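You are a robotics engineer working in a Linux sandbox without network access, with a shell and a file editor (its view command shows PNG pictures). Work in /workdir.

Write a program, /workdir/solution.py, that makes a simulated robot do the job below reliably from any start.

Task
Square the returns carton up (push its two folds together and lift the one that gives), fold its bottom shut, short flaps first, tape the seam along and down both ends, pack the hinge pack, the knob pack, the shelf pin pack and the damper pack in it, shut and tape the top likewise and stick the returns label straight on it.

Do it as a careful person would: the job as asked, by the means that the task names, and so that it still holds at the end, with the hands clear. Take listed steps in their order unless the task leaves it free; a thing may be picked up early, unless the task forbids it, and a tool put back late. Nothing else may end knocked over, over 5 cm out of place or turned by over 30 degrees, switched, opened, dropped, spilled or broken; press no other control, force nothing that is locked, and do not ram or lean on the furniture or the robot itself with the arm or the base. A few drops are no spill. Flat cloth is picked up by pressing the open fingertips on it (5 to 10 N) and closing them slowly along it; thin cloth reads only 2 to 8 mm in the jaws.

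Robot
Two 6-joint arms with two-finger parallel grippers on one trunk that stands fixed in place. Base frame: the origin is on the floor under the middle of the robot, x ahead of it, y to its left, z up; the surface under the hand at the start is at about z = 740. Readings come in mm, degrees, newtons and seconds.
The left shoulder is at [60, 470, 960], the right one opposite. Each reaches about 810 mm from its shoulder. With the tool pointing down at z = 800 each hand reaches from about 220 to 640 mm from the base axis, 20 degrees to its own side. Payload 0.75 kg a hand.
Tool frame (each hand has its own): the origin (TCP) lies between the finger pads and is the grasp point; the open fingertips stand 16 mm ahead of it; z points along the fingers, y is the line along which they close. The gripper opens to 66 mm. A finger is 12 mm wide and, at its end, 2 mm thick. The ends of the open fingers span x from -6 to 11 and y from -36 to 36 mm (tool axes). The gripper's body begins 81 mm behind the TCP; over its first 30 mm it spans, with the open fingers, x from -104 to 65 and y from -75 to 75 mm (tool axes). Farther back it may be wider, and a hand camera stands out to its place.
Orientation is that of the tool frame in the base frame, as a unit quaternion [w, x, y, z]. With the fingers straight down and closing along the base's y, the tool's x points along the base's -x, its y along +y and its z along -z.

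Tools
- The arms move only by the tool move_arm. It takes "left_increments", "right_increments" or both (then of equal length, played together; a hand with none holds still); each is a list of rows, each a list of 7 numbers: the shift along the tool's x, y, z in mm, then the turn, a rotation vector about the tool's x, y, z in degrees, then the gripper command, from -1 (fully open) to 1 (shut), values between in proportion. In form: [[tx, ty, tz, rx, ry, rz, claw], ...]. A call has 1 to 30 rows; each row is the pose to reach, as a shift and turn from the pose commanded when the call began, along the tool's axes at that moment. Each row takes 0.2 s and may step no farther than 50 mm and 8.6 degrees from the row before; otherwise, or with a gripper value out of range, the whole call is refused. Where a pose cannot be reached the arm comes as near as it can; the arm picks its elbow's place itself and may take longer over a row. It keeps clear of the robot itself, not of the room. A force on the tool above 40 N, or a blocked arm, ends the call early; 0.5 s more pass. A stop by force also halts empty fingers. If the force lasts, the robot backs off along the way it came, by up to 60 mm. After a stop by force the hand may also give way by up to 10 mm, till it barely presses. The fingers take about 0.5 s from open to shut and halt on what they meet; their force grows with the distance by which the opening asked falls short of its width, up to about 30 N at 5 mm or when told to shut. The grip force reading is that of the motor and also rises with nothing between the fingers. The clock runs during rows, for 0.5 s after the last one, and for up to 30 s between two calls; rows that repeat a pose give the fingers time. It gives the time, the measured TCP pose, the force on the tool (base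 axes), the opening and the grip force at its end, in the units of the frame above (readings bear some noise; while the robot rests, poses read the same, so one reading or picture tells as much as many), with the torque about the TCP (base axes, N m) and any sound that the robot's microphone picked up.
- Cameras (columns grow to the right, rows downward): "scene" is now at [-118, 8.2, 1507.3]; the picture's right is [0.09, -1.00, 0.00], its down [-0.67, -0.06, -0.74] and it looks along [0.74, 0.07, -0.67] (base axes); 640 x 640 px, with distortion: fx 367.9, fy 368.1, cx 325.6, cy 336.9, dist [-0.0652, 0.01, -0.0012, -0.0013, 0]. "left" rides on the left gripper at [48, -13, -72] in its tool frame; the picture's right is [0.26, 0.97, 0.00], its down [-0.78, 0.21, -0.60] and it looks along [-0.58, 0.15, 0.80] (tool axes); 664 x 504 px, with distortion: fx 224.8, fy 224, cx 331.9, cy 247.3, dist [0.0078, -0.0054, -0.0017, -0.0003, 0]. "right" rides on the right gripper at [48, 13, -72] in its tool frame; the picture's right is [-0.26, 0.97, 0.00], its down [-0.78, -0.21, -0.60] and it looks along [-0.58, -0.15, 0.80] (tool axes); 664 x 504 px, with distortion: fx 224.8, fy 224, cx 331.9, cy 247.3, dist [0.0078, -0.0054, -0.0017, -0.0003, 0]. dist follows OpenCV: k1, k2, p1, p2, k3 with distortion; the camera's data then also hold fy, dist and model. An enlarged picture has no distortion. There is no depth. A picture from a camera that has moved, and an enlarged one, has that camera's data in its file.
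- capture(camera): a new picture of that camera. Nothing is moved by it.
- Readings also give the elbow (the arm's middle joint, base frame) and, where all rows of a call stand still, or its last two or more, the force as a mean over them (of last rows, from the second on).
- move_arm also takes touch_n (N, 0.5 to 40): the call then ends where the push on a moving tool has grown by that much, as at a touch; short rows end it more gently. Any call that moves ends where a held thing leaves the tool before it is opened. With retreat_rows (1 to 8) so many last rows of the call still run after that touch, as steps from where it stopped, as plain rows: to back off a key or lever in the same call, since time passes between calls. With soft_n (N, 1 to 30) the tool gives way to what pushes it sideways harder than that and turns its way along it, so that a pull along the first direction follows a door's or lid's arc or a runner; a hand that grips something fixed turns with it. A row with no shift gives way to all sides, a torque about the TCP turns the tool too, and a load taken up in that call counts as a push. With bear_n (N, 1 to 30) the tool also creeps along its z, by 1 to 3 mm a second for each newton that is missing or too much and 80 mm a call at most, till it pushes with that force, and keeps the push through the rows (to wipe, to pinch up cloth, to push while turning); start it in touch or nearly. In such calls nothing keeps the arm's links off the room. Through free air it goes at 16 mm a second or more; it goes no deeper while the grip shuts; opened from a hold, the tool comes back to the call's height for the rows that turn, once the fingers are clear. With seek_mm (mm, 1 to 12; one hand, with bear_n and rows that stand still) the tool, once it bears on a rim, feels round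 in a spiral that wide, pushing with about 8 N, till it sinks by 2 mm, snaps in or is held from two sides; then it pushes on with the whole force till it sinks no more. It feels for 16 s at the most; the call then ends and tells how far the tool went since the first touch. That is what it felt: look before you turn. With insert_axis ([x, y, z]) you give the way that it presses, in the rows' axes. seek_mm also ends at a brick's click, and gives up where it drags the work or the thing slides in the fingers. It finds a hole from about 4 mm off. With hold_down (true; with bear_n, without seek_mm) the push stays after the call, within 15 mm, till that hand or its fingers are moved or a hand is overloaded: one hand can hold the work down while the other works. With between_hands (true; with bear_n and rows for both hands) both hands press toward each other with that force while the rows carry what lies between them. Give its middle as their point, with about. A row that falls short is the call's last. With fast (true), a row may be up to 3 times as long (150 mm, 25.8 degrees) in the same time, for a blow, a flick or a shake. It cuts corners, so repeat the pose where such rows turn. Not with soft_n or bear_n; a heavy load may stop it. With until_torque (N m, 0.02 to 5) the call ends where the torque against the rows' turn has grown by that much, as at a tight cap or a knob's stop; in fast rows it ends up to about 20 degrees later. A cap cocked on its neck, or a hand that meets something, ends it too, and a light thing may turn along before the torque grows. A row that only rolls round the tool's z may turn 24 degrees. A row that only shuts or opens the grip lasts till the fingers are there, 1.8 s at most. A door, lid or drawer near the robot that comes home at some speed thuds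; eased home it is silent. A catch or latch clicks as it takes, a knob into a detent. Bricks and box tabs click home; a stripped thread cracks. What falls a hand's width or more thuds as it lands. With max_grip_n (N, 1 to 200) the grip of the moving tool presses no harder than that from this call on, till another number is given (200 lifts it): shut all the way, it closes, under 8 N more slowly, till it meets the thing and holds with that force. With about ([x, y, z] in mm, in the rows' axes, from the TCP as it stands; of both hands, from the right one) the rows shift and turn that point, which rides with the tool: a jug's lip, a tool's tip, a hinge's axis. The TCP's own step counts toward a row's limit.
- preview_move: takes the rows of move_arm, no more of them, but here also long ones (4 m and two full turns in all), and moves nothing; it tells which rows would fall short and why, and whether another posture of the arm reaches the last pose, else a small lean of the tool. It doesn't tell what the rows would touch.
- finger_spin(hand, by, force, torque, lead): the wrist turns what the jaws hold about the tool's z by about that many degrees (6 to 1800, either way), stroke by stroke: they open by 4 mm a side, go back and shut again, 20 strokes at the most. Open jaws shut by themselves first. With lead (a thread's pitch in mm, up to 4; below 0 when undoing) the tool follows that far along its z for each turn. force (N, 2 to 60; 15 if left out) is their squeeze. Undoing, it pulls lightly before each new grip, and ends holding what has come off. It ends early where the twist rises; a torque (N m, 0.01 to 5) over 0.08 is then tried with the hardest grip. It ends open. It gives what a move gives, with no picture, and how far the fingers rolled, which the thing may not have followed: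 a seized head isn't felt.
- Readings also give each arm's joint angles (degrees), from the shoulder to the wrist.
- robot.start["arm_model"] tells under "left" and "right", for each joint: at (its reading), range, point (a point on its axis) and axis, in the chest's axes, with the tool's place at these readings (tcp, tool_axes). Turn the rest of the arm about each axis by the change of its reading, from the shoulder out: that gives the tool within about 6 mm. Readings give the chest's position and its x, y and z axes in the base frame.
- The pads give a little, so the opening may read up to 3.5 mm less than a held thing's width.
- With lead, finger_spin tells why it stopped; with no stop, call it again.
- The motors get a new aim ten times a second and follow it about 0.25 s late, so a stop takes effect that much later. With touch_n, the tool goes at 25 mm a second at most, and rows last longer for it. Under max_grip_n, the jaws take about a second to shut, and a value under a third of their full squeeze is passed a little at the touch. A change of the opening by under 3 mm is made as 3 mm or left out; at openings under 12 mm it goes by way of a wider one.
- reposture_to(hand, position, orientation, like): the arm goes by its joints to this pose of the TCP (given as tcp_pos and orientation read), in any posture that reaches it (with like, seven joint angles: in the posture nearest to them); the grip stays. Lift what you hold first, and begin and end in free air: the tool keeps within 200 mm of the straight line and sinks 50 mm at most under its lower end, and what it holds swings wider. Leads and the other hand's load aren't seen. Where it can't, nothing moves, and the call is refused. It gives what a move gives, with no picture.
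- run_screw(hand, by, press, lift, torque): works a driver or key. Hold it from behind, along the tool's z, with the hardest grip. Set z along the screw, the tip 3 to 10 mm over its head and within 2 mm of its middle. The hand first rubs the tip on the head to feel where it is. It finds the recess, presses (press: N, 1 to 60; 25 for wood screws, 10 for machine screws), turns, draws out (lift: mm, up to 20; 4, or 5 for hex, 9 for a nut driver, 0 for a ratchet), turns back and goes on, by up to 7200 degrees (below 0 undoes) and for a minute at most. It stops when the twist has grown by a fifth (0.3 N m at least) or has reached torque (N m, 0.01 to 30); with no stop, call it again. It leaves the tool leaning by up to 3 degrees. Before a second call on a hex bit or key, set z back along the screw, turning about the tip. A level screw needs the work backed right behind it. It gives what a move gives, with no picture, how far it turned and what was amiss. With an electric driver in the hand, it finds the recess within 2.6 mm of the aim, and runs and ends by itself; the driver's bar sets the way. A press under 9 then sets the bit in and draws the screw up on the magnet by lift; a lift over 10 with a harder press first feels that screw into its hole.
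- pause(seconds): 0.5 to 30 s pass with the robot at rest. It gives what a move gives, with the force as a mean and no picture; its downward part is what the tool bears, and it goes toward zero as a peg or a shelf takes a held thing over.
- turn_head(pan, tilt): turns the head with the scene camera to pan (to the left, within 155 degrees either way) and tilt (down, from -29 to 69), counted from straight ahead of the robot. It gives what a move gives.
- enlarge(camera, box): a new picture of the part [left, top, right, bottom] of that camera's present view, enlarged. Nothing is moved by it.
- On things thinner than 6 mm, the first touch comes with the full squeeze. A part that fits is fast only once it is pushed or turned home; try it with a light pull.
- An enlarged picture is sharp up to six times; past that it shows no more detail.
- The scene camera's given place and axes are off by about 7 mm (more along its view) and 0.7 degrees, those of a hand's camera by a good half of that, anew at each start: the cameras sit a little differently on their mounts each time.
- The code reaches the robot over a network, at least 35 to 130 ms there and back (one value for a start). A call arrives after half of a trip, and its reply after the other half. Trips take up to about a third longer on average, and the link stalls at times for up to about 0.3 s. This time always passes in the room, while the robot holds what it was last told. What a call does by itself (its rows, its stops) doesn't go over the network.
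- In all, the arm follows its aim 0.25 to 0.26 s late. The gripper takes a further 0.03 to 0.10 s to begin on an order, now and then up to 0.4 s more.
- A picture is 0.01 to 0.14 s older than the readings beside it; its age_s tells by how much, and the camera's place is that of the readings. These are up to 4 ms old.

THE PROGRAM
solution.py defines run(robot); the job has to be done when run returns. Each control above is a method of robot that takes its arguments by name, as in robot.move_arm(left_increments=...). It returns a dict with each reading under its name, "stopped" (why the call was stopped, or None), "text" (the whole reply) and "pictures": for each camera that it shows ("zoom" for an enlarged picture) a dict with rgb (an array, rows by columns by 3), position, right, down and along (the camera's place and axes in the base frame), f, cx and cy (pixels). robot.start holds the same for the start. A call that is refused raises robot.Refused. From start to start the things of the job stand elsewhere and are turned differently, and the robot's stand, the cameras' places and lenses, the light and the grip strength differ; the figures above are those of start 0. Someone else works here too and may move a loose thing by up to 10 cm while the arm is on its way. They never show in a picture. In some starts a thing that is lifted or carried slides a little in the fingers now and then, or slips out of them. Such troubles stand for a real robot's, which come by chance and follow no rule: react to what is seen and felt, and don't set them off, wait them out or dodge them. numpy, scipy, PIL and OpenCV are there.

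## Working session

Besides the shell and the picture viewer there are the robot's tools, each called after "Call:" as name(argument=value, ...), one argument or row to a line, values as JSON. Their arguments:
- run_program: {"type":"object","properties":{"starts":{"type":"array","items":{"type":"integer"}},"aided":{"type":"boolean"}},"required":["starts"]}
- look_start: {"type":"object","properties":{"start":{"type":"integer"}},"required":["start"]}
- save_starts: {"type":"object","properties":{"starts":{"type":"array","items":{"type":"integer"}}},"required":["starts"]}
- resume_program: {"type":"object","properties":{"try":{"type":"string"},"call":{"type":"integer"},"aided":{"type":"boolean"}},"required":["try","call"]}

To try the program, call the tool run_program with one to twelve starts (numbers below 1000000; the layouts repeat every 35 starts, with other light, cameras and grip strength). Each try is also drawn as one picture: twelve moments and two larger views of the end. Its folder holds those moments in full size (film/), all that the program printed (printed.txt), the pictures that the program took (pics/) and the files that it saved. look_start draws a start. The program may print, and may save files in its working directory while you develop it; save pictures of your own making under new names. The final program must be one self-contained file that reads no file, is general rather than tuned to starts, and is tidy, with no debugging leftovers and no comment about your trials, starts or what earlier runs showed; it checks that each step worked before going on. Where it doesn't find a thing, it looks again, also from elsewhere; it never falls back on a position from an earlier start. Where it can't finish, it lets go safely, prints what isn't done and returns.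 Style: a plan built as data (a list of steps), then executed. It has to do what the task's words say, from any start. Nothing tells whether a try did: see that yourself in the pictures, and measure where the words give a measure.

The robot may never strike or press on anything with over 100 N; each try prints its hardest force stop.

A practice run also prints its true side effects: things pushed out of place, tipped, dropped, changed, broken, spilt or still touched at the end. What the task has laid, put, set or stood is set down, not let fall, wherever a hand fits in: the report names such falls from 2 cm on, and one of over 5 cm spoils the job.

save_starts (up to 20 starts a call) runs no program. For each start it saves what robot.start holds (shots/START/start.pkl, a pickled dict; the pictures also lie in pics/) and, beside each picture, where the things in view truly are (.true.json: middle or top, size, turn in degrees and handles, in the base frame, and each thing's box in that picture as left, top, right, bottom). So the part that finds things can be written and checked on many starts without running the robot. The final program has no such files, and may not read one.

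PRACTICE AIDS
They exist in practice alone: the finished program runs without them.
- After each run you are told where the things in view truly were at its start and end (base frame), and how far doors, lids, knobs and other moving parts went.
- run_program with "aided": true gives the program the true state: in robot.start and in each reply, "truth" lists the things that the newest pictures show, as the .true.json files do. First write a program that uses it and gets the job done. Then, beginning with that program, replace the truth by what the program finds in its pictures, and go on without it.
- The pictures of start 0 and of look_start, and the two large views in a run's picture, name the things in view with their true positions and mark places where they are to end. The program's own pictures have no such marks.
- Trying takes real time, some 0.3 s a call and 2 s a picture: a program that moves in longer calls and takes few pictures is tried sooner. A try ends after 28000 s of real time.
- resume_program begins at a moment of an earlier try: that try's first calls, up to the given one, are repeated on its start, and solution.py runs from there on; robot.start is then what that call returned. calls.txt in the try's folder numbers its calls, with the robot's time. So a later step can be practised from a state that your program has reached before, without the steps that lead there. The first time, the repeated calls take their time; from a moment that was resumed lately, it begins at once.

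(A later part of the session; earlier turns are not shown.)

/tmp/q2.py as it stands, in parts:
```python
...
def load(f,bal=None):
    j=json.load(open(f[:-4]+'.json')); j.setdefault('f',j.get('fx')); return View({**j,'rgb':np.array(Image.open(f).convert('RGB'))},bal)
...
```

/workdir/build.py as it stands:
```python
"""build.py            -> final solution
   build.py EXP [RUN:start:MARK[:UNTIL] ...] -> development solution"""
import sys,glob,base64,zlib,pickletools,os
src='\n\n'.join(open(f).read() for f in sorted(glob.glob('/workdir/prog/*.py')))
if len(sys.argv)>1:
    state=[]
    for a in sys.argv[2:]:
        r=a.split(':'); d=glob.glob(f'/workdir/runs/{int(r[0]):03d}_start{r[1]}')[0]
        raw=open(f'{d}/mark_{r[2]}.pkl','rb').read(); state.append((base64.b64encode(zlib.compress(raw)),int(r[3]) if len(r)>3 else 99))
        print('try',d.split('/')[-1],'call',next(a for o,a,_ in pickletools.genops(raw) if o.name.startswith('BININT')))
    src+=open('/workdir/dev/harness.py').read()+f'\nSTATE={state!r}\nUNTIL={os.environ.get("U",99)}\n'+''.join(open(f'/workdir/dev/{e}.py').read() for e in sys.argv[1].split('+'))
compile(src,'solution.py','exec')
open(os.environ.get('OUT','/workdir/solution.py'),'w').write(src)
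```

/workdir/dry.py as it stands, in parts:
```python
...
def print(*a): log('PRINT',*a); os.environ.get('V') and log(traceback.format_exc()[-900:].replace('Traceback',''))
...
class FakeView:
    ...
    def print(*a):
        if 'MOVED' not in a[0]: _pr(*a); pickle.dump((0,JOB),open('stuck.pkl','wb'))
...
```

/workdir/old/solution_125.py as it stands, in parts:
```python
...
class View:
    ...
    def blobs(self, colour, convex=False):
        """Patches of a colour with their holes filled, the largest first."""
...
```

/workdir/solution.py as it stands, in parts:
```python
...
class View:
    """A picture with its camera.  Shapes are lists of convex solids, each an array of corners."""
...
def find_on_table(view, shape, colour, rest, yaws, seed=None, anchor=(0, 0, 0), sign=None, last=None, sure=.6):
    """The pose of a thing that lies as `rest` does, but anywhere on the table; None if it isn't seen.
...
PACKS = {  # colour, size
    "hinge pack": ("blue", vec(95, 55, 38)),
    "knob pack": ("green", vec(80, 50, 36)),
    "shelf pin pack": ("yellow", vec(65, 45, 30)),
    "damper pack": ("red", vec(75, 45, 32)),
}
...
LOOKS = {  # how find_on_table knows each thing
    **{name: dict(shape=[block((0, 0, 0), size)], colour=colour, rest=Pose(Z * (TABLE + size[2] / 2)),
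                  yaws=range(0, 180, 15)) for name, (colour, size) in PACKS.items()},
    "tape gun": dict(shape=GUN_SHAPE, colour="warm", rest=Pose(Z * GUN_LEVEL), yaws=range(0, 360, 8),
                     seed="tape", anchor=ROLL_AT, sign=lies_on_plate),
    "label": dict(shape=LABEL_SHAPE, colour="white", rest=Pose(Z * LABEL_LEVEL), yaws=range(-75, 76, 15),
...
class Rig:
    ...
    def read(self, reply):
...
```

View /workdir/my/ends125.png

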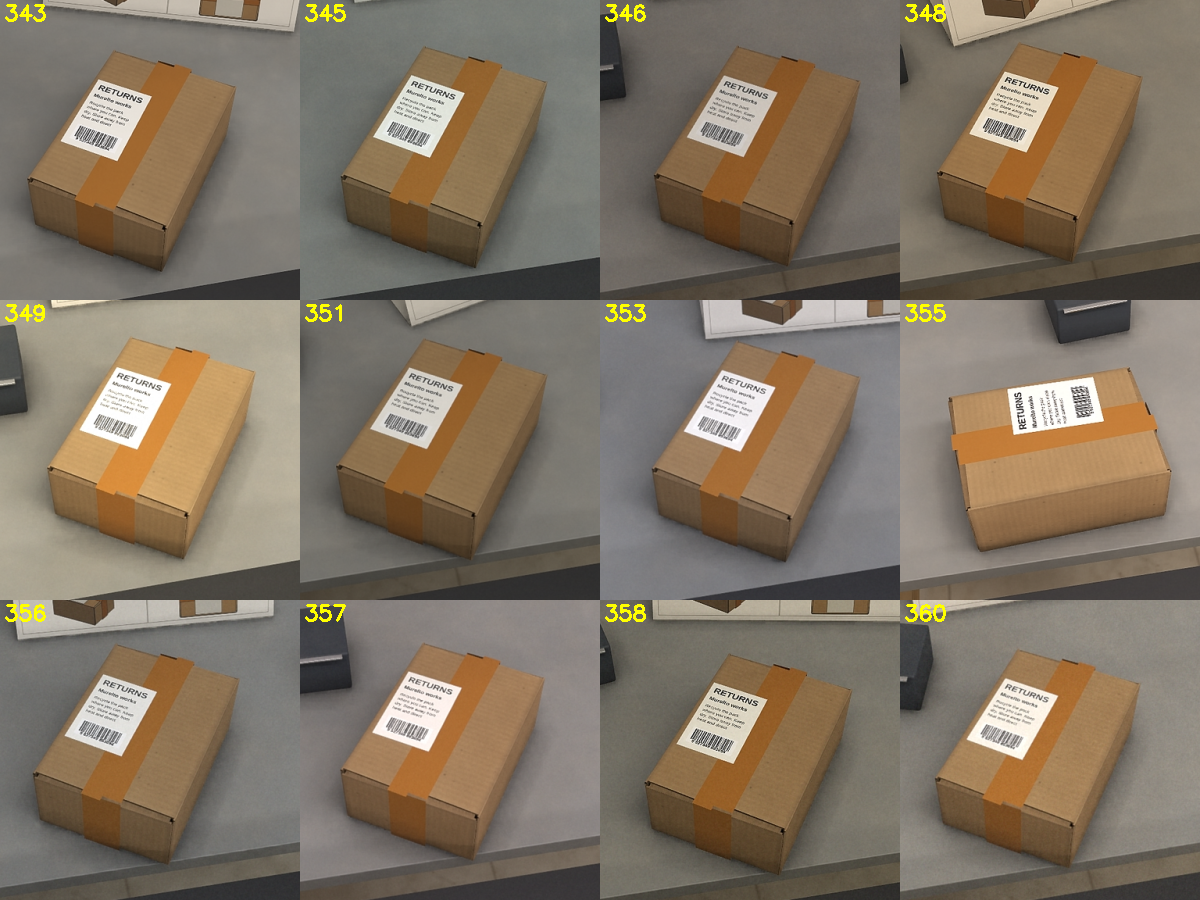

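View /workdir/my/hidden125.png

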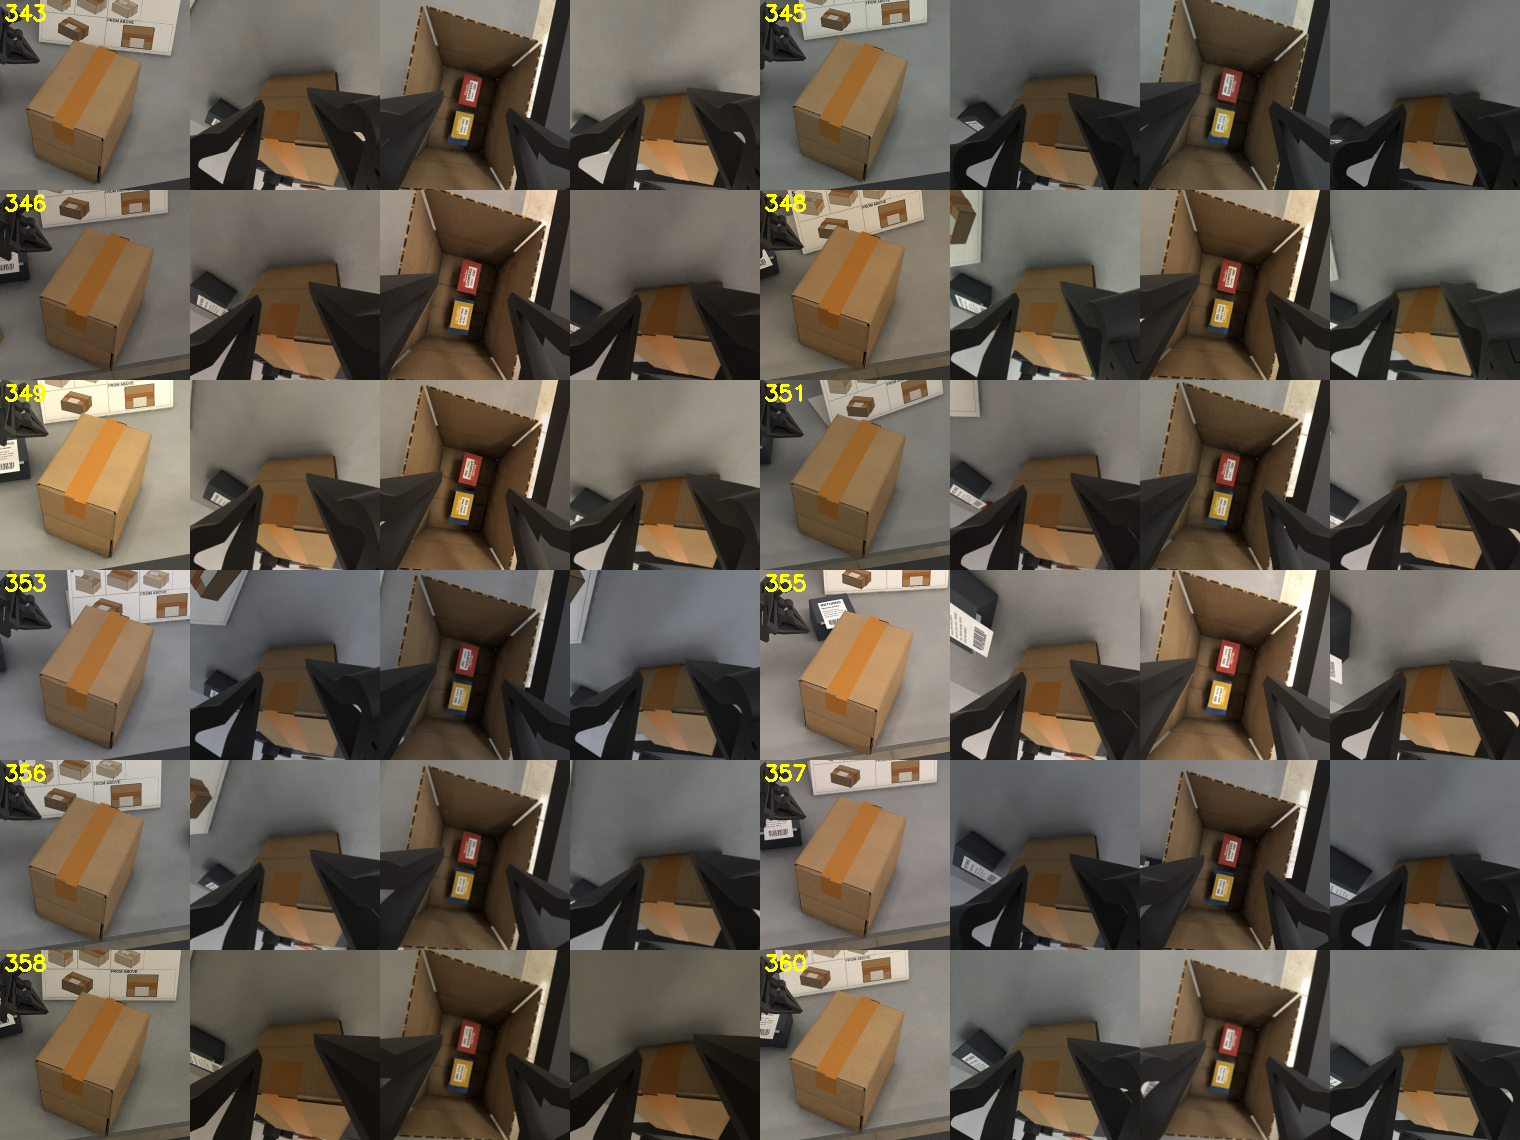

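```bash
cd /workdir && cmp solution.py old/solution_125.py && echo same && cat pics.py && grep -n -i -E "stop|limit" runs/125_start358/calls.txt | head; sed -n 45,100p runs/125_start358/calls.txt | cut -c1-170; ls runs/125_start358/pics | grep png | sed -n 15,50p | tr '\n' ' '
```

```text
same
"""pics.py RUN START COLS WIDTH n n n ... (or a-b): the program's pictures side by side -> my/m.png"""
import sys,glob,cv2,numpy as np,os
run,start,cols,w=map(int,sys.argv[1:5]); ims=[]
fs=sorted(glob.glob(f'/workdir/runs/{run:03d}_start{start}/pics/*.png'))
for a in sys.argv[5:]:
    kind=''.join(c for c in a if c.isalpha()); a=''.join(c for c in a if not c.isalpha()); lo,hi=(a.split('-')*2)[:2]
    for f in fs:
        n=f.split('/')[-1]
        if int(lo)<=int(n.split('_')[0])<=int(hi) and n.split('_')[1].startswith(kind):
            im=cv2.imread(f); im=cv2.resize(im,(w,im.shape[0]*w//im.shape[1]),interpolation=cv2.INTER_AREA); M=np.zeros((w,w,3),np.uint8); M[:len(im)]=im[:w]
            cv2.putText(M,n[:-4],(4,18),0,.6,(0,255,255),2); ims.append(M)
ims+=[ims[0]*0]*(-len(ims)%cols)
cv2.imwrite(os.environ.get('O','/workdir/my/m.png'),np.vstack([np.hstack(ims[k:k+cols]) for k in range(0,len(ims),cols)]))
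45 110.0 s move_arm
46 111.6 s move_arm
47 116.1 s move_arm
48 120.5 s move_arm
49 122.4 s move_arm
50 123.8 s move_arm
51 125.2 s move_arm
52 125.3 s capture
53 129.3 s move_arm
54 129.4 s enlarge
55 135.0 s move_arm
56 136.4 s move_arm
57 137.8 s move_arm
58 140.9 s move_arm
59 142.7 s move_arm
60 142.8 s capture
61 147.0 s move_arm
62 147.1 s enlarge
63 151.6 s move_arm
64 151.7 s capture
65 153.9 s move_arm
66 155.9 s move_arm
67 157.5 s move_arm
68 159.6 s move_arm
69 161.5 s move_arm
70 162.9 s reposture_to
71 163.7 s reposture_to
72 166.6 s move_arm
73 168.4 s move_arm
74 169.9 s move_arm
75 171.3 s move_arm
76 175.3 s move_arm
77 176.2 s reposture_to
78 177.4 s move_arm
79 178.3 s reposture_to
80 178.4 s enlarge
81 179.3 s enlarge
82 179.4 s enlarge
83 179.7 s enlarge
84 179.9 s enlarge
85 180.1 s enlarge
86 181.4 s move_arm
87 182.7 s move_arm
88 182.8 s enlarge
89 187.4 s move_arm
90 187.5 s capture
91 189.7 s move_arm
92 191.7 s move_arm
93 193.3 s move_arm
94 195.5 s move_arm
95 197.4 s move_arm
96 198.8 s move_arm
97 200.3 s move_arm
98 200.4 s capture
99 204.1 s move_arm
100 204.3 s enlarge
040_right.png 043_right.png 045_right.png 048_right.png 050_zoom.png 051_zoom.png 052_zoom.png 055_left.png 067_left.png 070_zoom.png 077_left.png 080_zoom.png 082_left.png 101_zoom.png 102_zoom.png 103_zoom.png 104_zoom.png 105_zoom.png 106_zoom.png 109_zoom.png 112_left.png 121_left.png 123_zoom.png 124_zoom.png 131_zoom.png 142_zoom.png 143_zoom.png 146_zoom.png 158_zoom.png 162_zoom.png 175_zoom.png 176_left.png 177_right.png 178_zoom.png 184_zoom.png 190_zoom.png 
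```

```bash
cd /workdir && cat prog/60_carry.py
```

```text
# ------------------------------------------------------------ carrying packs

ENDS = {"left": -1, "right": 1}  # the end of the carton at which each hand works
PILES = {  # for each pack: where it goes along the carton, and the pack under it
    "hinge pack": (-46, None), "knob pack": (55, None),
    "shelf pin pack": (-40, "hinge pack"), "damper pack": (53, "knob pack"),
}
PACK_GRIP = 15
HAND_ROOM = np.array([(-79, 0, -106, 44),  # balls that are kept free around the gripper's housing and its rail
                      *((x, y, -98, 23) for x in (-16, 16) for y in (-55, 55))])


def both(rig, way, **options):
    """Moves both hands at once; way(end) gives the waypoints for the hand at that end."""
    rig.move(**{hand: way(end) for hand, end in ENDS.items()}, **options)


def take_stations(job, way):
    """Brings each hand through free air to the first of its waypoints at the carton."""
    for hand, end in ENDS.items():
        first, *rest = way(end)
        job.rig.travel(hand, first, rest)
    job.check_carton()


def leaning(degrees):
    """A tool that points down and by so much toward +x, with its housing on the upper side."""
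    return turn(-degrees * Y) @ np.diag([-1., 1, -1])


def in_order(cost, *choices):
    """All combinations of the choices, the cheapest first."""
    return sorted(product(*choices), key=lambda choice: cost(*choice))


def pack_opening(name):
    """How far the fingers open to take or leave a pack."""
    return min(PACKS[name][1][1] + 16, OPEN)


def feel_level(rig, hand, pose):
    """By how much the fingertips are higher than in this pose when they rest on what is under them."""
    for depth in (2.5, 5, 7.5, 10):
        rig.move(speed=60, dwell=1, **{hand: pose - depth * Z})
        height = (rig.arms[hand].pose @ TIP - pose @ TIP)[2]
        if height > 1.8 - depth:
            return height
    raise Trouble(f"the {hand} hand feels nothing under it")


def drag(rig, opening, force, height=50, **ways):
    """Slides a thing over the table under the fingertips of one or both hands; each goes from one pose to another."""
    for hand in sorted(set(HANDS) - set(ways)):
        rig.travel(hand, REST)
    slides, exits = {}, {}
    for hand, (touch, end) in ways.items():
        rig.travel(hand, touch + height * Z, [touch, end], opening=opening)
        rig.move(**{hand: touch + 10 * Z})
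        level = feel_level(rig, hand, touch) * Z
        pull = force * (.4 * (end.p - touch.p) / max(norm(end.p - touch.p), 20) - Z)
        slides[hand] = [Press(touch + level, -force * Z), Press(end + level, pull)]
        exits[hand] = [end + level, end + (height + 10) * Z]
    rig.move(speed=70, **slides)
    rig.move(speed=100, **exits)


class Lift:
    """A way for a hand to take a pack: the tool's pose in the pack's frame, and the pose it comes from."""

    def __init__(self, job, hand, name, hold, above):
        self.job, self.hand, self.name, self.hold, self.above = job, hand, name, hold, above

    def room(self, poses):
        balls = LOADS[self.name][2]
        return self.job.rig.room_for(self.hand, poses, [self.name], pack_opening(self.name),
                                     np.c_[self.hold.inverse @ balls[:, :3], balls[:, 3]])


def lifts(job, hand, name):
    """The ways for a hand to take a pack, the plainest first."""
    place, size = job.places[name], PACKS[name][1]
    for flip, lean, offset, slant in in_order(
            lambda flip, lean, offset, slant: abs(lean - 5) + 1.5 * abs(offset) + 9 * slant,
            (0, 180), (-30, -15, 0, 8, 16, 24, 32, 42), (0, -10, 10, -20, 20), (0, 1)):
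        hold = placing(3 * X, (offset, 0, size[2] / 2 - 7), turn(flip * Z) @ leaning(lean))
        grasp = place @ hold
        lift = Lift(job, hand, name, hold, grasp + 25 * Z - 60 * grasp.R[:, 2] if slant else grasp + 60 * Z)
        if (job.rig.room_for(hand, [lift.above, grasp], [name], pack_opening(name), HAND_ROOM) > 3
                and lift.room([grasp + 5 * Z, lift.above]) > 3):
            yield lift


def plan_carry(job, hand, name, goals, height, tilts=(0,)):
    """The plainest way for a hand to take a pack and set it down, from a height, on one of the goals."""
    for lift in lifts(job, hand, name):
        for goal in (goal.slid((0, 0, flip)) for goal in goals for flip in (0, 180)):
            down = goal @ lift.hold
            for over in (down.swung(-tilt * X, goal.p) + (height + tilt) * Z for tilt in tilts):
                if lift.room([over, down + 30 * Z, down + 8 * Z]) > 6:
                    return lift, goal, over
    return None


def carry(job, lift, goal, over):
    """Takes a pack and sets it down; gives its height, as it may lie on its side."""
    rig, hand, name, hold = job.rig, lift.hand, lift.name, lift.hold
    arm, before, sides = rig.arms[hand], job.places[name], PACKS[name][1][1:]
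    rig.travel(other_hand(hand), REST)
    rig.travel(hand, lift.above, [before @ hold], opening=pack_opening(name))
    now = job.find(name, rig.look(hand))
    if apart(before, now, 180) > 16 or apart(arm.target, lift.above) > 1:
        raise Trouble(f"the {name} has been moved")
    rig.move(speed=90, dwell=1, **{hand: before @ hold + (now.p - before.p)})
    if arm.pose.p[2] > arm.target.p[2] + 15:
        raise Trouble(f"the {hand} hand has come down on something")
    rig.grip(PACK_GRIP, **{hand: 0})
    width = rig.width(hand)
    if np.abs(sides - width).min() > 6:
        raise Trouble(f"the fingers have missed the {name}")
    job.note_held(hand, name, hold)
    rig.move(speed=100, **{hand: [arm.target + 8 * Z, lift.above]})
    rig.travel(hand, over, [goal @ hold + 30 * Z, goal @ hold])
    if rig.width(hand) < width - 12:
        raise Trouble(f"the {name} has slipped out")
    set_down(job, hand, goal)
    return max(sides, key=lambda side: abs(side - width))


def set_down(job, hand, goal):
    """Lowers the held pack on to its goal, lets go and rises again."""
    rig, (name, hold) = job.rig, job.held[hand]
    over, down = rig.arms[hand].target, goal @ hold
    rig.move(speed=110, dwell=1, **{hand: [down + 30 * Z, down + 2 * Z]})
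    job.note_empty(hand)
    rig.grip(**{hand: pack_opening(name)})
    job.note(name, goal)
    rig.move(**{hand: [down + 30 * Z, over]})


def footprint(name, pose):
    """Points all over a pack that lies in this pose."""
    return pose @ LOADS[name][2][:, :3]


def work_area(job):
    """The room that the carton and the low parts of the hands will need."""
    return [(job.spots["bench"] + TABLE * Z, (290, 225, 200)), (job.spots["taping"] + TABLE * Z, (310, 240, 200)),
            (job.spots["turning"] @ Pose((100, 0, TABLE)), (560, 380, 200))]


def others_than(job, name):
    """The boxes of everything on and beside the table but this thing."""
    return [box for key, boxes in job.rig.obstacles.items() if key not in (name, "table", *job.packed) for box in boxes]


def free_places(job, name, xs, ys, yaws, area=()):
    """Poses for a pack that are well clear of all else, and outside an area."""
    others = others_than(job, name)
    places = (Pose((x, y, TABLE + PACKS[name][1][2] / 2), turn(yaw * Z)) for y, x, yaw in product(ys, xs, yaws))
    return [pose for pose in places
            if gap_to(area, footprint(name, pose)) > 6 and gap_to(others, footprint(name, pose)) > 17]


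def plan_drag(job, name):
    """A way to slide a pack that cannot be gripped toward the left arm: the hand, and its first and last pose."""
    rig, place, others = job.rig, job.places[name], others_than(job, name)
    outline, top = footprint(name, place), place.p + (PACKS[name][1][2] / 2 + 3) * Z

    def touching(short, aside, hand, lean, shift=0 * X):
        heading = turn((angle_of(*(top - rig.arms[hand].shoulder)[:2]) + aside) * Z)
        return placing(TIP, top + shift - short * heading @ X, heading @ leaning(lean))

    shorts = rig.chance.permutation((0, 12)) if job.again else (0, 12)  # how far before the pack's middle to touch it
    touches = [touch for touch in product(shorts, (0, 35, -35), HANDS, (30, 40, 15, 0, 45, 50, 55))
               if rig.room_for(touch[2], [touching(*touch) + up * Z for up in (50, 0)], [name], 22) > 5]
    shifts = [length * vec(cos(way), sin(way), 0) for length in (35, 60, 120, 180, 240) for way in range(0, 360, 12)]
    toward = vec(390, 200) + job.again * rig.chance.normal(size=2) * 50

    def cost(shift):
        return norm((top + shift)[:2] - toward) + norm(shift) / 3 - 2 * min(gap_to(others, outline + shift), 45)

    for shift in sorted(shifts, key=cost)[:60]:
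        if gap_to(others, np.vstack([outline + shift * k / 8 for k in range(1, 9)])) < min(gap_to(others, outline), 8):
            continue
        for short, aside, hand, lean in touches:
            touch = touching(short, aside, hand, lean, -4 * unit(shift))
            end = touching(short, aside, hand, min(lean, 40), shift - 4 * unit(shift))
            if rig.room_for(hand, [touch + 50 * Z, touch, end, end + 60 * Z], [name], 22) > 5:
                return hand, touch, end
    return None


def slide_pack(job, name, hand, touch, end):
    """Slides a pack under the fingertips, and sees that it has come along."""
    start = job.places[name]
    drag(job.rig, 22, 8, **{hand: (touch, end)})
    job.note(name, start + (end @ TIP - touch @ TIP))
    if apart(job.find(name, job.rig.look(hand)), start, 1) < 18:
        raise Trouble(f"the {name} does not come along")


def park(job, names):
    """Carries one of these packs out of the work area, makes room for it there, or brings it nearer to the left arm."""
    ready = [name for name in names if next(lifts(job, "left", name), None)]
    neighbours = [name for name in PACKS if name not in (*names, *job.parked, *job.packed)
                  and (ready or gap_to(job.rig.obstacles[name], footprint(names[0], job.places[names[0]])) < 30)]
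    for name in ready + neighbours:
        goals = free_places(job, name, range(295, 520, 15), range(305, 140, -15), (-90, -45, 0), work_area(job))
        way = plan_carry(job, "left", name, goals, 60)
        if way:
            carry(job, *way)
            job.parked.add(name)
            return job.find(name, job.rig.look("left"))
    for name in names:
        goals = free_places(job, name, range(280, 420, 20), range(120, -1, -20), (20, 55, 90))
        way = plan_carry(job, "right", name, [goal for goal in goals if apart(goal, job.places[name], 1) > 50], 60)
        if way:
            carry(job, *way)
            return job.find(name, job.rig.look("right"))
        way = plan_drag(job, name)
        if way:
            return slide_pack(job, name, *way)
    raise Unreachable(f"there is no way to move the {names[0]} aside")


def make_room(job):
    """Moves the packs that lie where the carton is to go, or where they could not be fetched from then."""
    for _ in range(4 * len(PACKS)):
        job.rig.rest()
        view, carton = job.rig.look("scene", *TABLE_PARTS[0]), job.carton
        for name in PACKS:
            job.find(name, view)
        job.note_carton(Carton(job.spots["bench"], lower=90))
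        names = [name for name in PACKS if gap_to(work_area(job), footprint(name, job.places[name])) < 0
                 or name not in job.parked and not next(lifts(job, "left", name), None)]
        job.note_carton(carton)
        if not names:
            return
        park(job, sorted(names, key=lambda name: -job.places[name].p[1]))
    raise Trouble("packs still lie in the way")


def is_in_carton(job, name):
    """Looks into the carton with the left hand's camera."""
    rig, pose = job.rig, job.carton.pose
    rig.travel("left", pose @ Pose((-10, 0, 195), leaning(35) @ turn(180 * Z)), opening=OPEN)
    view = rig.look("left")
    return view.mask(PACKS[name][0])[view.silhouette([pose @ block((0, 0, 0), (LENGTH, WIDTH, HEIGHT))])].sum() > 400


def pack(job, name):
    """Sets a pack down in the carton, on its floor or on another pack."""
    (along, under), height = PILES[name], PACKS[name][1][2]
    seat = Pose((along, 0, 5 - HEIGHT / 2 + job.pile_heights.get(under, 0) + height / 2))
    if not (job.again and is_in_carton(job, name)):
        for _ in range(3):
            carton = job.note_carton(shove(job, "bench").but(upper=0))  # its outline does not tell how the flaps lean
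            way = plan_carry(job, "left", name, [carton.pose @ seat], 178 - seat.p[2], tilts=(0, 12, 24))
            if way:
                break
            park(job, [name])
        else:
            raise Unreachable(f"there is no way to put the {name} in the carton")
        height = carry(job, *way)
        if not is_in_carton(job, name):
            raise Trouble(f"the {name} is not to be seen in the carton")
    job.packed[name], job.pile_heights[name] = seat, height
```

```bash
cd /workdir && python3 pics.py 125 358 4 380 67-112 && for n in 077 082; do python3 -c "
import json;j=json.load(open('runs/125_start358/pics/${n}_left.json'));print(j['position'],j['along'])"; done; ls runs/125_start358 runs/125_start358/film; cat runs/125_start358/printed.txt | cut -c1-250
```

```text
[348.5, 177.6, 888.2] [0.7881, -0.474, -0.3929]
[370.9, 98.1, 891.5] [0.512, 0.4132, -0.7531]
runs/125_start358:
calls.txt
film
film.png
pics
printed.txt
solution.py

runs/125_start358/film:
00_0s.png
01_36s.png
02_84s.png
03_156s.png
04_225s.png
05_317s.png
06_450s.png
07_626s.png
08_816s.png
09_1012s.png
10_1183s.png
11_1339s.png
make room for the carton: a move ended early (stopped in row 6 (left hand): the force on the tool passed its limit at 40 N (the readings are from after the stop); the commanded pose is now the measured one)
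pack the hinge pack: a move ended early (stopped in row 5 (left hand): the held thing left the tool; the commanded pose is now the measured one)
pack the hinge pack: a move ended early (stopped in row 5 (left hand): the held thing left the tool; the commanded pose is now the measured one)
Done.
```

View /workdir/my/m.png

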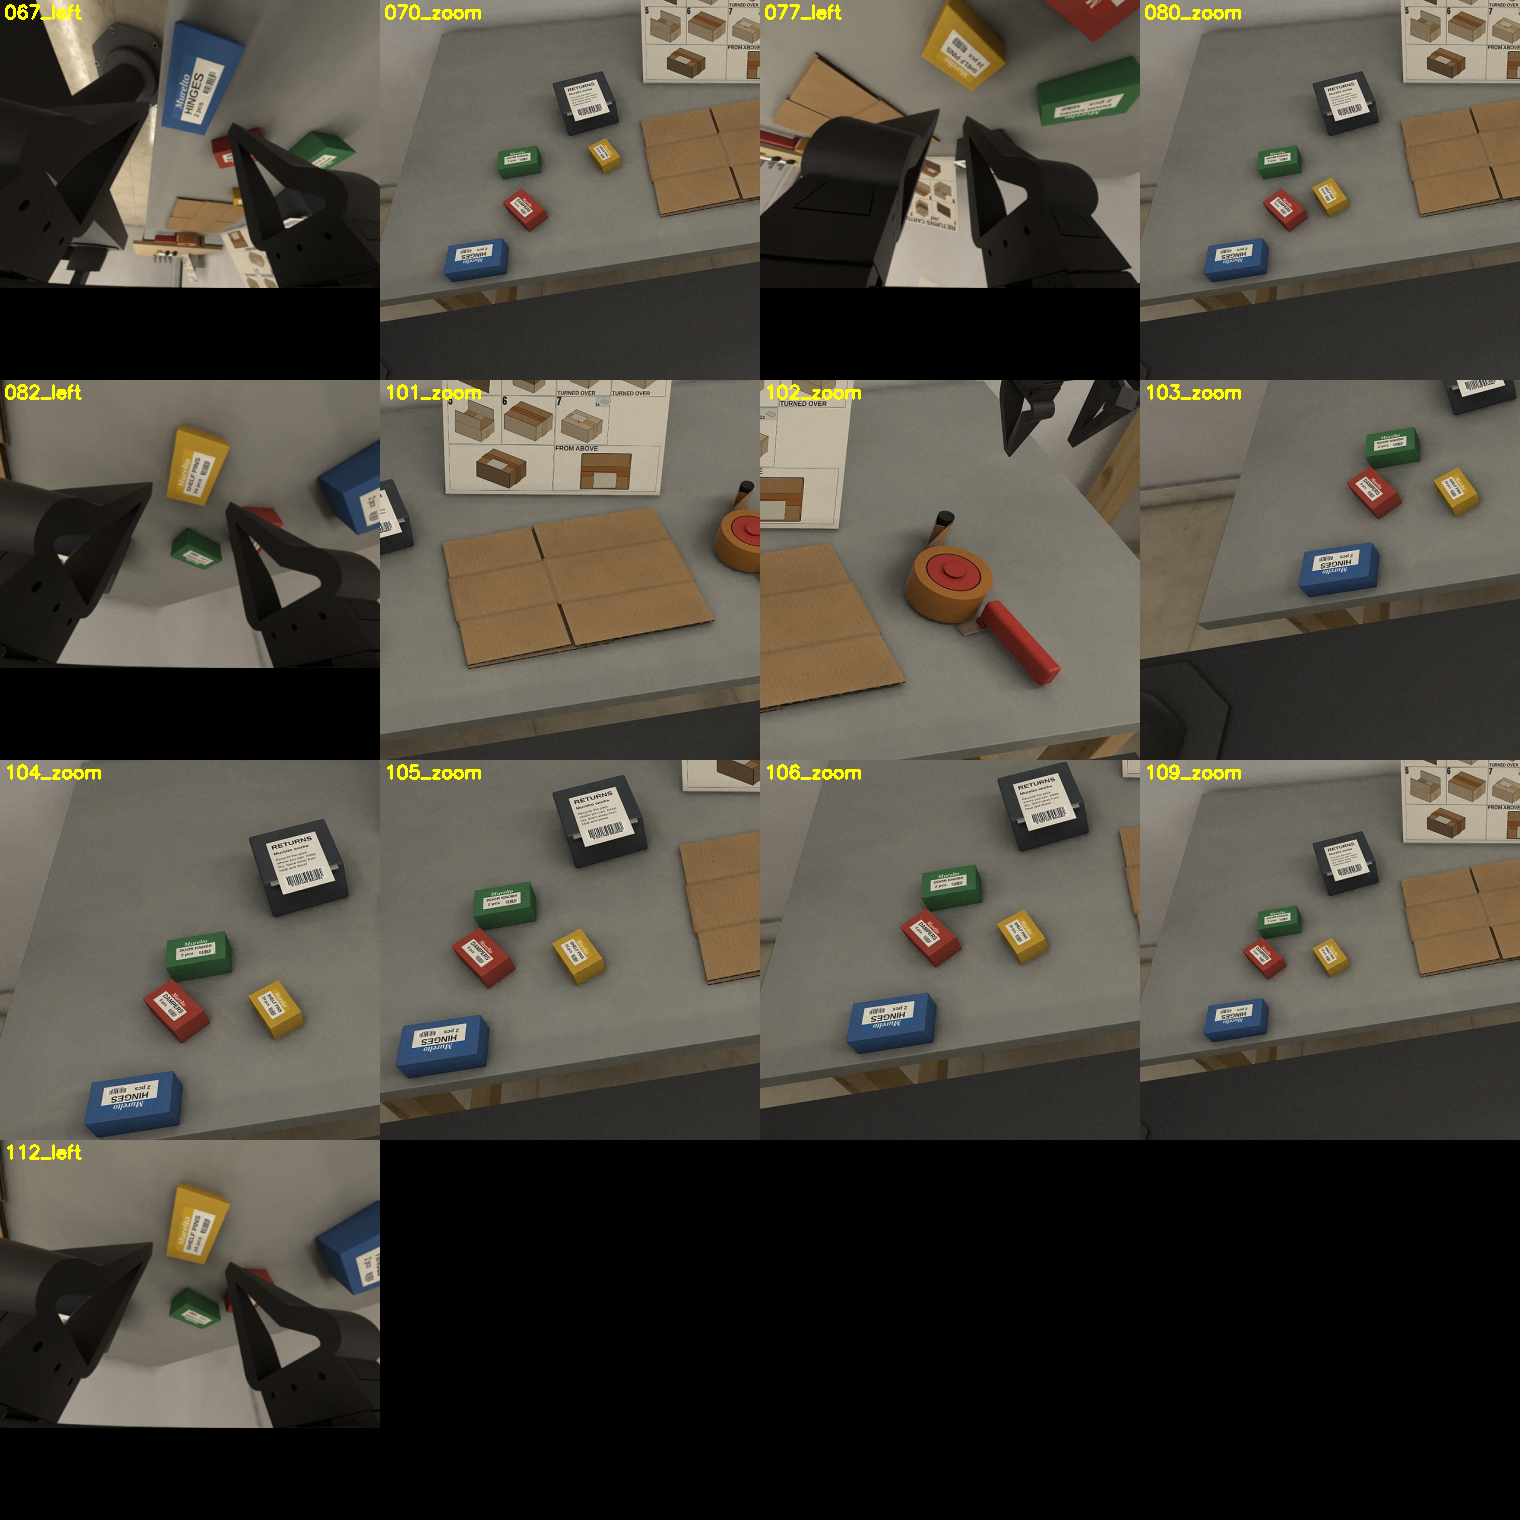

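```bash
cd /workdir && cat > /tmp/m358.py <<'E'
import json, glob
exec(open('/workdir/old/solution_125.py').read())
for n in ('070_zoom','077_left','080_zoom','082_left','109_zoom','112_left','121_left','123_zoom'):
    f=f'/workdir/runs/125_start358/pics/{n}'
    j=json.load(open(f+'.json')); j['rgb']=cv2.imread(f+'.png')[...,::-1]
    j.setdefault('f',j.get('fx'))
    v=View(j)
    out=[]
    for name in PACKS:
        p=find_on_table(v,**LOOKS[name])
        out.append(f"{name[:5]} "+(f"{p.p[0]:.0f},{p.p[1]:.0f} {p.yaw:.0f}" if p else '-'))
    print(n,' | '.join(out))
E
python3 /tmp/m358.py; tail -1 runs/125_start343/calls.txt; cat runs/125_start343/printed.txt; cut -c1-200 runs/119_start343/printed.txt | head -3
python3 - <<'E'
d={343:(-35,-124),345:(-34,-123),346:(-35,-124),348:(-34,-122),349:(-35,-124),351:(-35,-124),353:(-35,-124),355:(-87,1),356:(-34,-124),357:(-34,-123),358:(-34,-123),360:(-34,-125)}
print({k:(b-a+45)%90-45 for k,(a,b) in d.items()})
E
grep -n -i -E "open\(|trial|start [0-9]|debug|TODO|earlier run|truth" solution.py | head; awk 'length>120' solution.py | wc -l; head -30 solution.py
```

```text
070_zoom hinge 289,303 89 | knob  507,242 94 | shelf 496,64 25 | dampe 385,225 38
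077_left hinge - | knob  503,240 100 | shelf 415,132 30 | dampe -
080_zoom hinge 289,303 89 | knob  507,242 94 | shelf 401,138 26 | dampe 385,225 38
082_left hinge 307,257 107 | knob  496,213 101 | shelf 409,127 29 | dampe -
109_zoom hinge 289,303 89 | knob  507,242 95 | shelf 400,137 27 | dampe 420,267 37
112_left hinge 304,260 104 | knob  496,215 101 | shelf 407,127 29 | dampe -
121_left hinge 293,291 92 | knob  509,237 100 | shelf 339,204 3 | dampe 413,256 41
123_zoom hinge 289,303 89 | knob  507,242 95 | shelf 332,213 -0 | dampe 420,267 37
520 1172.5 s reposture_to
Done.
tape the bottom: a move ended early (stopped in row 26 (right hand): the held thing left the tool; the commanded pose is now the measured one)
letting go: the tape gun is nowhere to be seen
tape the bottom: the tape gun is nowhere to be seen
{343: 1, 345: 1, 346: 1, 348: 2, 349: 1, 351: 1, 353: 1, 355: -2, 356: 0, 357: 1, 358: 1, 360: -1}
478:        def errors(trial):
479:            gaps = [view.misfit(shape, match) for (view, shape, _), match in zip(sights(trial), matches)]
481:            return np.r_[np.sign(gaps) * np.sqrt(np.log1p(gaps ** 2)), trial / spread]
0
"""Erects, tapes, packs, closes and labels a returns carton with two soft arms.

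Lengths are in mm, angles in degrees and forces in N; places are in the base
frame unless a name says otherwise.  The job is the list of steps in PLAN, at
the end of the file.
"""
from contextlib import suppress
from functools import partial
from itertools import chain, product

import cv2
import numpy as np
from scipy.ndimage import binary_fill_holes
from scipy.optimize import least_squares
from scipy.spatial.transform import Rotation


class Trouble(Exception):
    """A step did not have the effect that it should have."""


class Unreachable(Trouble):
    """An arm cannot take a pose, or finds no clear way to it."""


# ------------------------------------------------------------------ geometry

X, Y, Z = np.eye(3)
TABLE = 740.0
CUBE = np.array([(x, y, z) for x in (-.5, .5) for y in (-.5, .5) for z in (-.5, .5)])
```

```bash
cd /workdir && grep -n "def crease_long_flap" -A48 prog/70_carton.py; grep -l "fold the far long flap of the top over them: a move ended early" runs/1[0-2]*/printed.txt | tr '\n' ' '
```

```text
287:def crease_long_flap(job, side):
288-    """Each hand holds its short flap down with one finger and rolls the other finger over the long flap."""
289-    rig, pose = job.rig, job.carton.pose
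290-
291-    def fork(end, along, height, roll=0, force=0, opening=OPEN):
292-        R = from_end(end, 31, roll * side)
293-        finger = TIP - end * side * Y * (opening / 2 + 1)
294-        return Press(pose @ placing(finger, (end * along, side * 33, HEIGHT / 2 + height), R), -force * Z, finger)
295-
296-    def way_in(end):
297-        return [fork(end, 175, 45), fork(end, 135, 45), fork(end, 102, 30)]
298-
299-    def way_out(end):
300-        return [fork(end, 92, 0, 60), fork(end, 135, 12, 60), fork(end, 175, 35, 60)]
301-
302-    def rolled(end, rolls, opening=OPEN):
303-        return [fork(end, 92, -roll / 40, roll, 12, opening) for roll in rolls]
304-
305-    if job.again and job.carton.upper[1 + side] > 33:
306-        return
307-    rig.grip(10, left=OPEN, right=OPEN)
308-    take_stations(job, lambda end: way_in(end) + rolled(end, (0, 45, 90)))
309-    both(rig, way_in, speed=100)
310-    both(rig, lambda end: [fork(end, 95, 12, force=3), *rolled(end, [0])], speed=50)
311-    both(rig, lambda end: rolled(end, range(15, 91, 15)), speed=80)
312-    both(rig, lambda end: rolled(end, [90], 30), speed=12, opening=30)
313-    rig.call("pause", seconds=6)
314-    both(rig, lambda end: rolled(end, [90]), speed=15, opening=OPEN)
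315-    both(rig, lambda end: rolled(end, (75, 60)) + way_out(end), speed=80)
316-    if job.see_carton(job.carton.but(upper=FOLDS[2 + (side == NEAR)]), job.carton, hands=HANDS).upper[1 + side] < 22:
317-        raise Trouble("the long flap still stands up")
318-
319-
320-def press_long_flaps(job):
321-    """Presses both long flaps shut, so that they stay low enough for one hand to hold."""
322-    rig, pose = job.rig, job.carton.pose
323-    pressing = partial(on_long_flap, pose)
324-    rig.grip(left=0, right=0)
325-    take_stations(job, lambda end: [pressing(end, 42, gap=15) + 50 * Z + 40 * end * pose.R[:, 0], pressing(end, 90)])
326-    both(rig, lambda end: [pressing(end, 42, gap=25)])
327-    both(rig, lambda end: [pressing(end, 42, 1.5)] + [pressing(end, fold, 3.5) for fold in range(50, 91, 8)], speed=60)
328-    rig.call("pause", seconds=5)
329-    height = max((pose.inverse @ arm.pose @ TIP)[2] for arm in rig.arms.values())
330-    both(rig, lambda end: [pressing(end, fold) for fold in (75, 60, 45)]
331-         + [pressing(end, 40) + 40 * Z, pressing(end, 40) + 40 * Z + 130 * end * pose.R[:, 0]], speed=110)
332-    job.see_carton(job.carton.but(upper=FOLDS[4]), hands=HANDS)
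333-    if height > TOP + 14:
334-        raise Trouble("the long flaps do not go flat")
runs/109_start321/printed.txt runs/125_start356/printed.txt runs/125_start360/printed.txt 
```

```bash
cd /workdir && cat dev/r343.py && cat > /tmp/red.py <<'E'
import json
exec(open('/workdir/old/solution_125.py').read())
for n in ('082_left','112_left'):
    f=f'/workdir/runs/125_start358/pics/{n}'
    j=json.load(open(f+'.json')); j['rgb']=cv2.imread(f+'.png')[...,::-1]; j.setdefault('f',j.get('fx'))
    b=View(j).blobs('red')[0]; print(n,np.argwhere(b).mean(0)[::-1].round(),b.sum())
E
python3 /tmp/red.py
cat > solution.py <<'E'
def run(robot):
    s = robot.start
    print(s["stopped"], s["left_tcp_pos"], s["left_ft_force"], s["left_gripper_width"])
    for cam in ("scene", "left"):
        for t in robot.capture(camera=cam)["truth"]:
            if "pack" in str(t.get("name", t))[:40]:
                print(cam, str(t)[:150])
E
```

```text
_exp = experiment
def gun_truth():
    g = SPY.truth['red tape gun']; log(f'   #{SPY.n} TRUE', g['centre'], g['yaw'], g['tilt'], g['handles'])
def prepare(job, rig):
    SPY.n = 245
    rig.right.opening = 0; rig.left.opening = 0
    job.gun_home = job.places['tape gun']; log('home', brief(job.gun_home @ Pose(ROLL_AT)))
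    for h in HANDS: rig.relax(h)
    job.see_carton(Carton(Pose((389, -137, 876), turn(-35 * Z)), 88, vec(90, 90, 90, 90), 0))
    for n in PACKS: job.find(n); job.parked.add(n)
_fs = find_standing_gun
def find_standing_gun(job, *v):
    n = SPY.n; P = _fs(job, *v); gun_truth(); log('   seen after', SPY.n - n, ints(P @ vec(-141.5, 50, 0)), ints(P @ vec(-235, 32, 0)), P.R[2].round(2)); return P
_lay = lay_gun_flat
def lay_gun_flat(job):
    _m = Rig.move
    def m(s, *a, **k):
        _m(s, *a, **k)
        if sys._getframe(1).f_code.co_name == 'lay_gun_flat': log('   w', s.width('right'), 'F', s.readings['right_ft_force'], s.heard[-40:]); gun_truth(); s.look(at=GUN_SPACE, span=640)
    Rig.move = m
    try: _lay(job)
    finally: Rig.move = _m
def experiment(job, rig):
    prepare(job, rig); rig.obstacles.pop('tape gun')
    _t = tipping
    for change in (120, 75, 75):     # stands the gun at other headings
        globals()['tipping'] = lambda gun, c: _t(gun, (c[0], change, 0))
        rig.travel('right', REST); _lay(job); rig.travel('right', REST)
        try: log('FOUND AS LYING', brief(job.find('tape gun')))
        except Trouble: pass
    globals()['tipping'] = _t
    def again(job): job.again = True; tape(job)
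    log('OK', carry_out(job, 'tape', again)); gun_truth()
    job.step = [t for t, *_ in PLAN].index('tape the bottom') + 1
    pickle.dump((SPY.n, JOB), open('mark_home.pkl', 'wb'))
    _exp(job, rig)
082_left [465. 236.] 1160
112_left [456. 235.] 546
```

Call:
resume_program(
  try="125_start358",
  call=69,
  aided=true,
)

```text
start 358: the program ran to its end; ended at 162 s after 2 calls; force stops 1, the hardest at 40 N; side effects: returns pins is still touched; returns dampers is still touched; picture: runs/126_start358/film.png
truly, at the start (base frame, mm): returns carton middle [487.0, -149.0, 742.0], turned -87.0 degrees; hinge pack middle [317.0, 81.0, 759.0], turned -83.0 degrees; returns carton inside top [443.0, -151.0, 828.0], turned -87.0 degrees; knob pack middle [522.0, 242.0, 758.0], turned -86.0 degrees; shelf pin pack middle [512.0, 63.0, 755.0], turned -154.0 degrees; damper pack middle [398.0, 224.0, 756.0], turned -142.0 degrees; returns label middle [632.0, 89.0, 815.0], turned -78.0 degrees; returns carton back bottom flap middle [401.0, -323.0, 752.0], turned to 0.0 degrees (shut 90.0, open 0.0); returns carton back wall middle [495.0, -318.0, 752.0], turned to 178.0 degrees (shut 90.0, open 0.0); returns carton front bottom flap middle [393.0, -153.0, 742.0], turned to 0.0 degrees (shut 90.0, open 0.0); returns carton back top flap middle [589.0, -314.0, 752.0], turned to 0.0 degrees (shut 90.0, open 0.0); returns carton left bottom flap middle [396.0, -118.0, 749.0], turned to 0.0 degrees (shut 90.0, open 0.0); returns carton left wall middle [485.0, -114.0, 749.0], turned to 2.0 degrees (shut 90.0, open 0.0); returns carton front top flap middle [581.0, -145.0, 742.0], turned to 0.0 degrees (shut 90.0, open 0.0); returns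 carton left top flap middle [575.0, -110.0, 749.0], turned to 0.0 degrees (shut 90.0, open 0.0); red tape gun middle [474.0, -576.0, 769.0], turned 10.0 degrees
truly, at the end (base frame, mm): hinge pack middle [300.0, 302.0, 759.0], turned 90.0 degrees; returns carton inside top [443.0, -151.0, 828.0], turned -87.0 degrees; knob pack middle [522.0, 242.0, 758.0], turned -86.0 degrees; shelf pin pack middle [443.0, 298.0, 787.0], turned 180.0 degrees; damper pack middle [434.0, 267.0, 756.0], turned -143.0 degrees; returns label middle [632.0, 89.0, 815.0], turned -78.0 degrees; label feeder middle [657.0, 94.0, 777.0], turned -78.0 degrees; red tape gun middle [474.0, -576.0, 769.0], turned 10.0 degrees; returns carton back bottom flap middle [401.0, -323.0, 752.0], turned to 0.0 degrees (shut 90.0, open 0.0); returns carton left wall middle [485.0, -114.0, 749.0], turned to 2.0 degrees (shut 90.0, open 0.0); returns carton back wall middle [495.0, -318.0, 752.0], turned to 178.0 degrees (shut 90.0, open 0.0); returns carton left bottom flap middle [396.0, -118.0, 749.0], turned to 0.0 degrees (shut 90.0, open 0.0); returns carton left top flap middle [575.0, -110.0, 749.0], turned to 0.0 degrees (shut 90.0, open 0.0)
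truly, parts that move: returns carton back bottom flap turns from 90 (shut) to 0 (open) degrees: 0 at the start, 0 to 0 on the way, 0 at the end; returns carton back wall turns from 90 (shut) to 0 (open) degrees: 178 at the start, 178 to 178 on the way, 178 at the end; returns carton front bottom flap turns from 90 (shut) to 0 (open) degrees: 0 at the start, 0 to 0 on the way, 0 at the end; returns carton back top flap turns from 90 (shut) to 0 (open) degrees: 0 at the start, 0 to 0 on the way, 0 at the end; returns carton left bottom flap turns from 90 (shut) to 0 (open) degrees: 0 at the start, 0 to 0 on the way, 0 at the end; returns carton left wall turns from 90 (shut) to 0 (open) degrees: 2 at the start, 2 to 2 on the way, 2 at the end; returns carton front top flap turns from 90 (shut) to 0 (open) degrees: 0 at the start, 0 to 0 on the way, 0 at the end; returns carton left top flap turns from 90 (shut) to 0 (open) degrees: 0 at the start, 0 to 0 on the way, 0 at the end
stopped in row 6 (left hand): the force on the tool passed its limit at 40 N (the readings are from after the stop); the commanded pose is now the measured one [446.4, 297.8, 789.6] [-1.3, 1.1, 7.0] 44.1
scene {'name': 'hinge pack', 'centre': [300.0, 302.0, 759.0], 'size': [95.0, 55.0, 38.0], 'yaw': 90.0, 'tilt': 0, 'foot_top_z': [740.0, 778.0]}
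scene {'name': 'knob pack', 'centre': [522.0, 242.0, 758.0], 'size': [80.0, 50.0, 36.0], 'yaw': -86.0, 'tilt': 0, 'foot_top_z': [740.0, 776.0]}
scene {'name': 'shelf pin pack', 'centre': [443.0, 298.0, 787.0], 'size': [65.0, 45.0, 30.0], 'yaw': 180.0, 'tilt': 1, 'foot_top_z': [771.0, 802.0]}
scene {'name': 'damper pack', 'centre': [433.0, 267.0, 756.0], 'size': [75.0, 45.0, 32.0], 'yaw': -143.0, 'tilt': 0, 'foot_top_z': [740.0, 772.0]}
left {'name': 'hinge pack', 'centre': [300.0, 302.0, 759.0], 'size': [95.0, 55.0, 38.0], 'yaw': 90.0, 'tilt': 0, 'foot_top_z': [740.0, 778.0]}
left {'name': 'knob pack', 'centre': [522.0, 242.0, 758.0], 'size': [80.0, 50.0, 36.0], 'yaw': -86.0, 'tilt': 0, 'foot_top_z': [740.0, 776.0]}
left {'name': 'shelf pin pack', 'centre': [443.0, 298.0, 787.0], 'size': [65.0, 45.0, 30.0], 'yaw': 180.0, 'tilt': 1, 'foot_top_z': [771.0, 802.0]}
left {'name': 'damper pack', 'centre': [433.0, 267.0, 756.0], 'size': [75.0, 45.0, 32.0], 'yaw': -143.0, 'tilt': 0, 'foot_top_z': [740.0, 772.0]}
```

```bash
cd /workdir && cp old/solution_125.py solution.py && echo restored
```

```text
restored
```

```bash
cd /workdir && python3 build.py p+r343 120:343:1
```

```text
try 120_start343 call 40
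```

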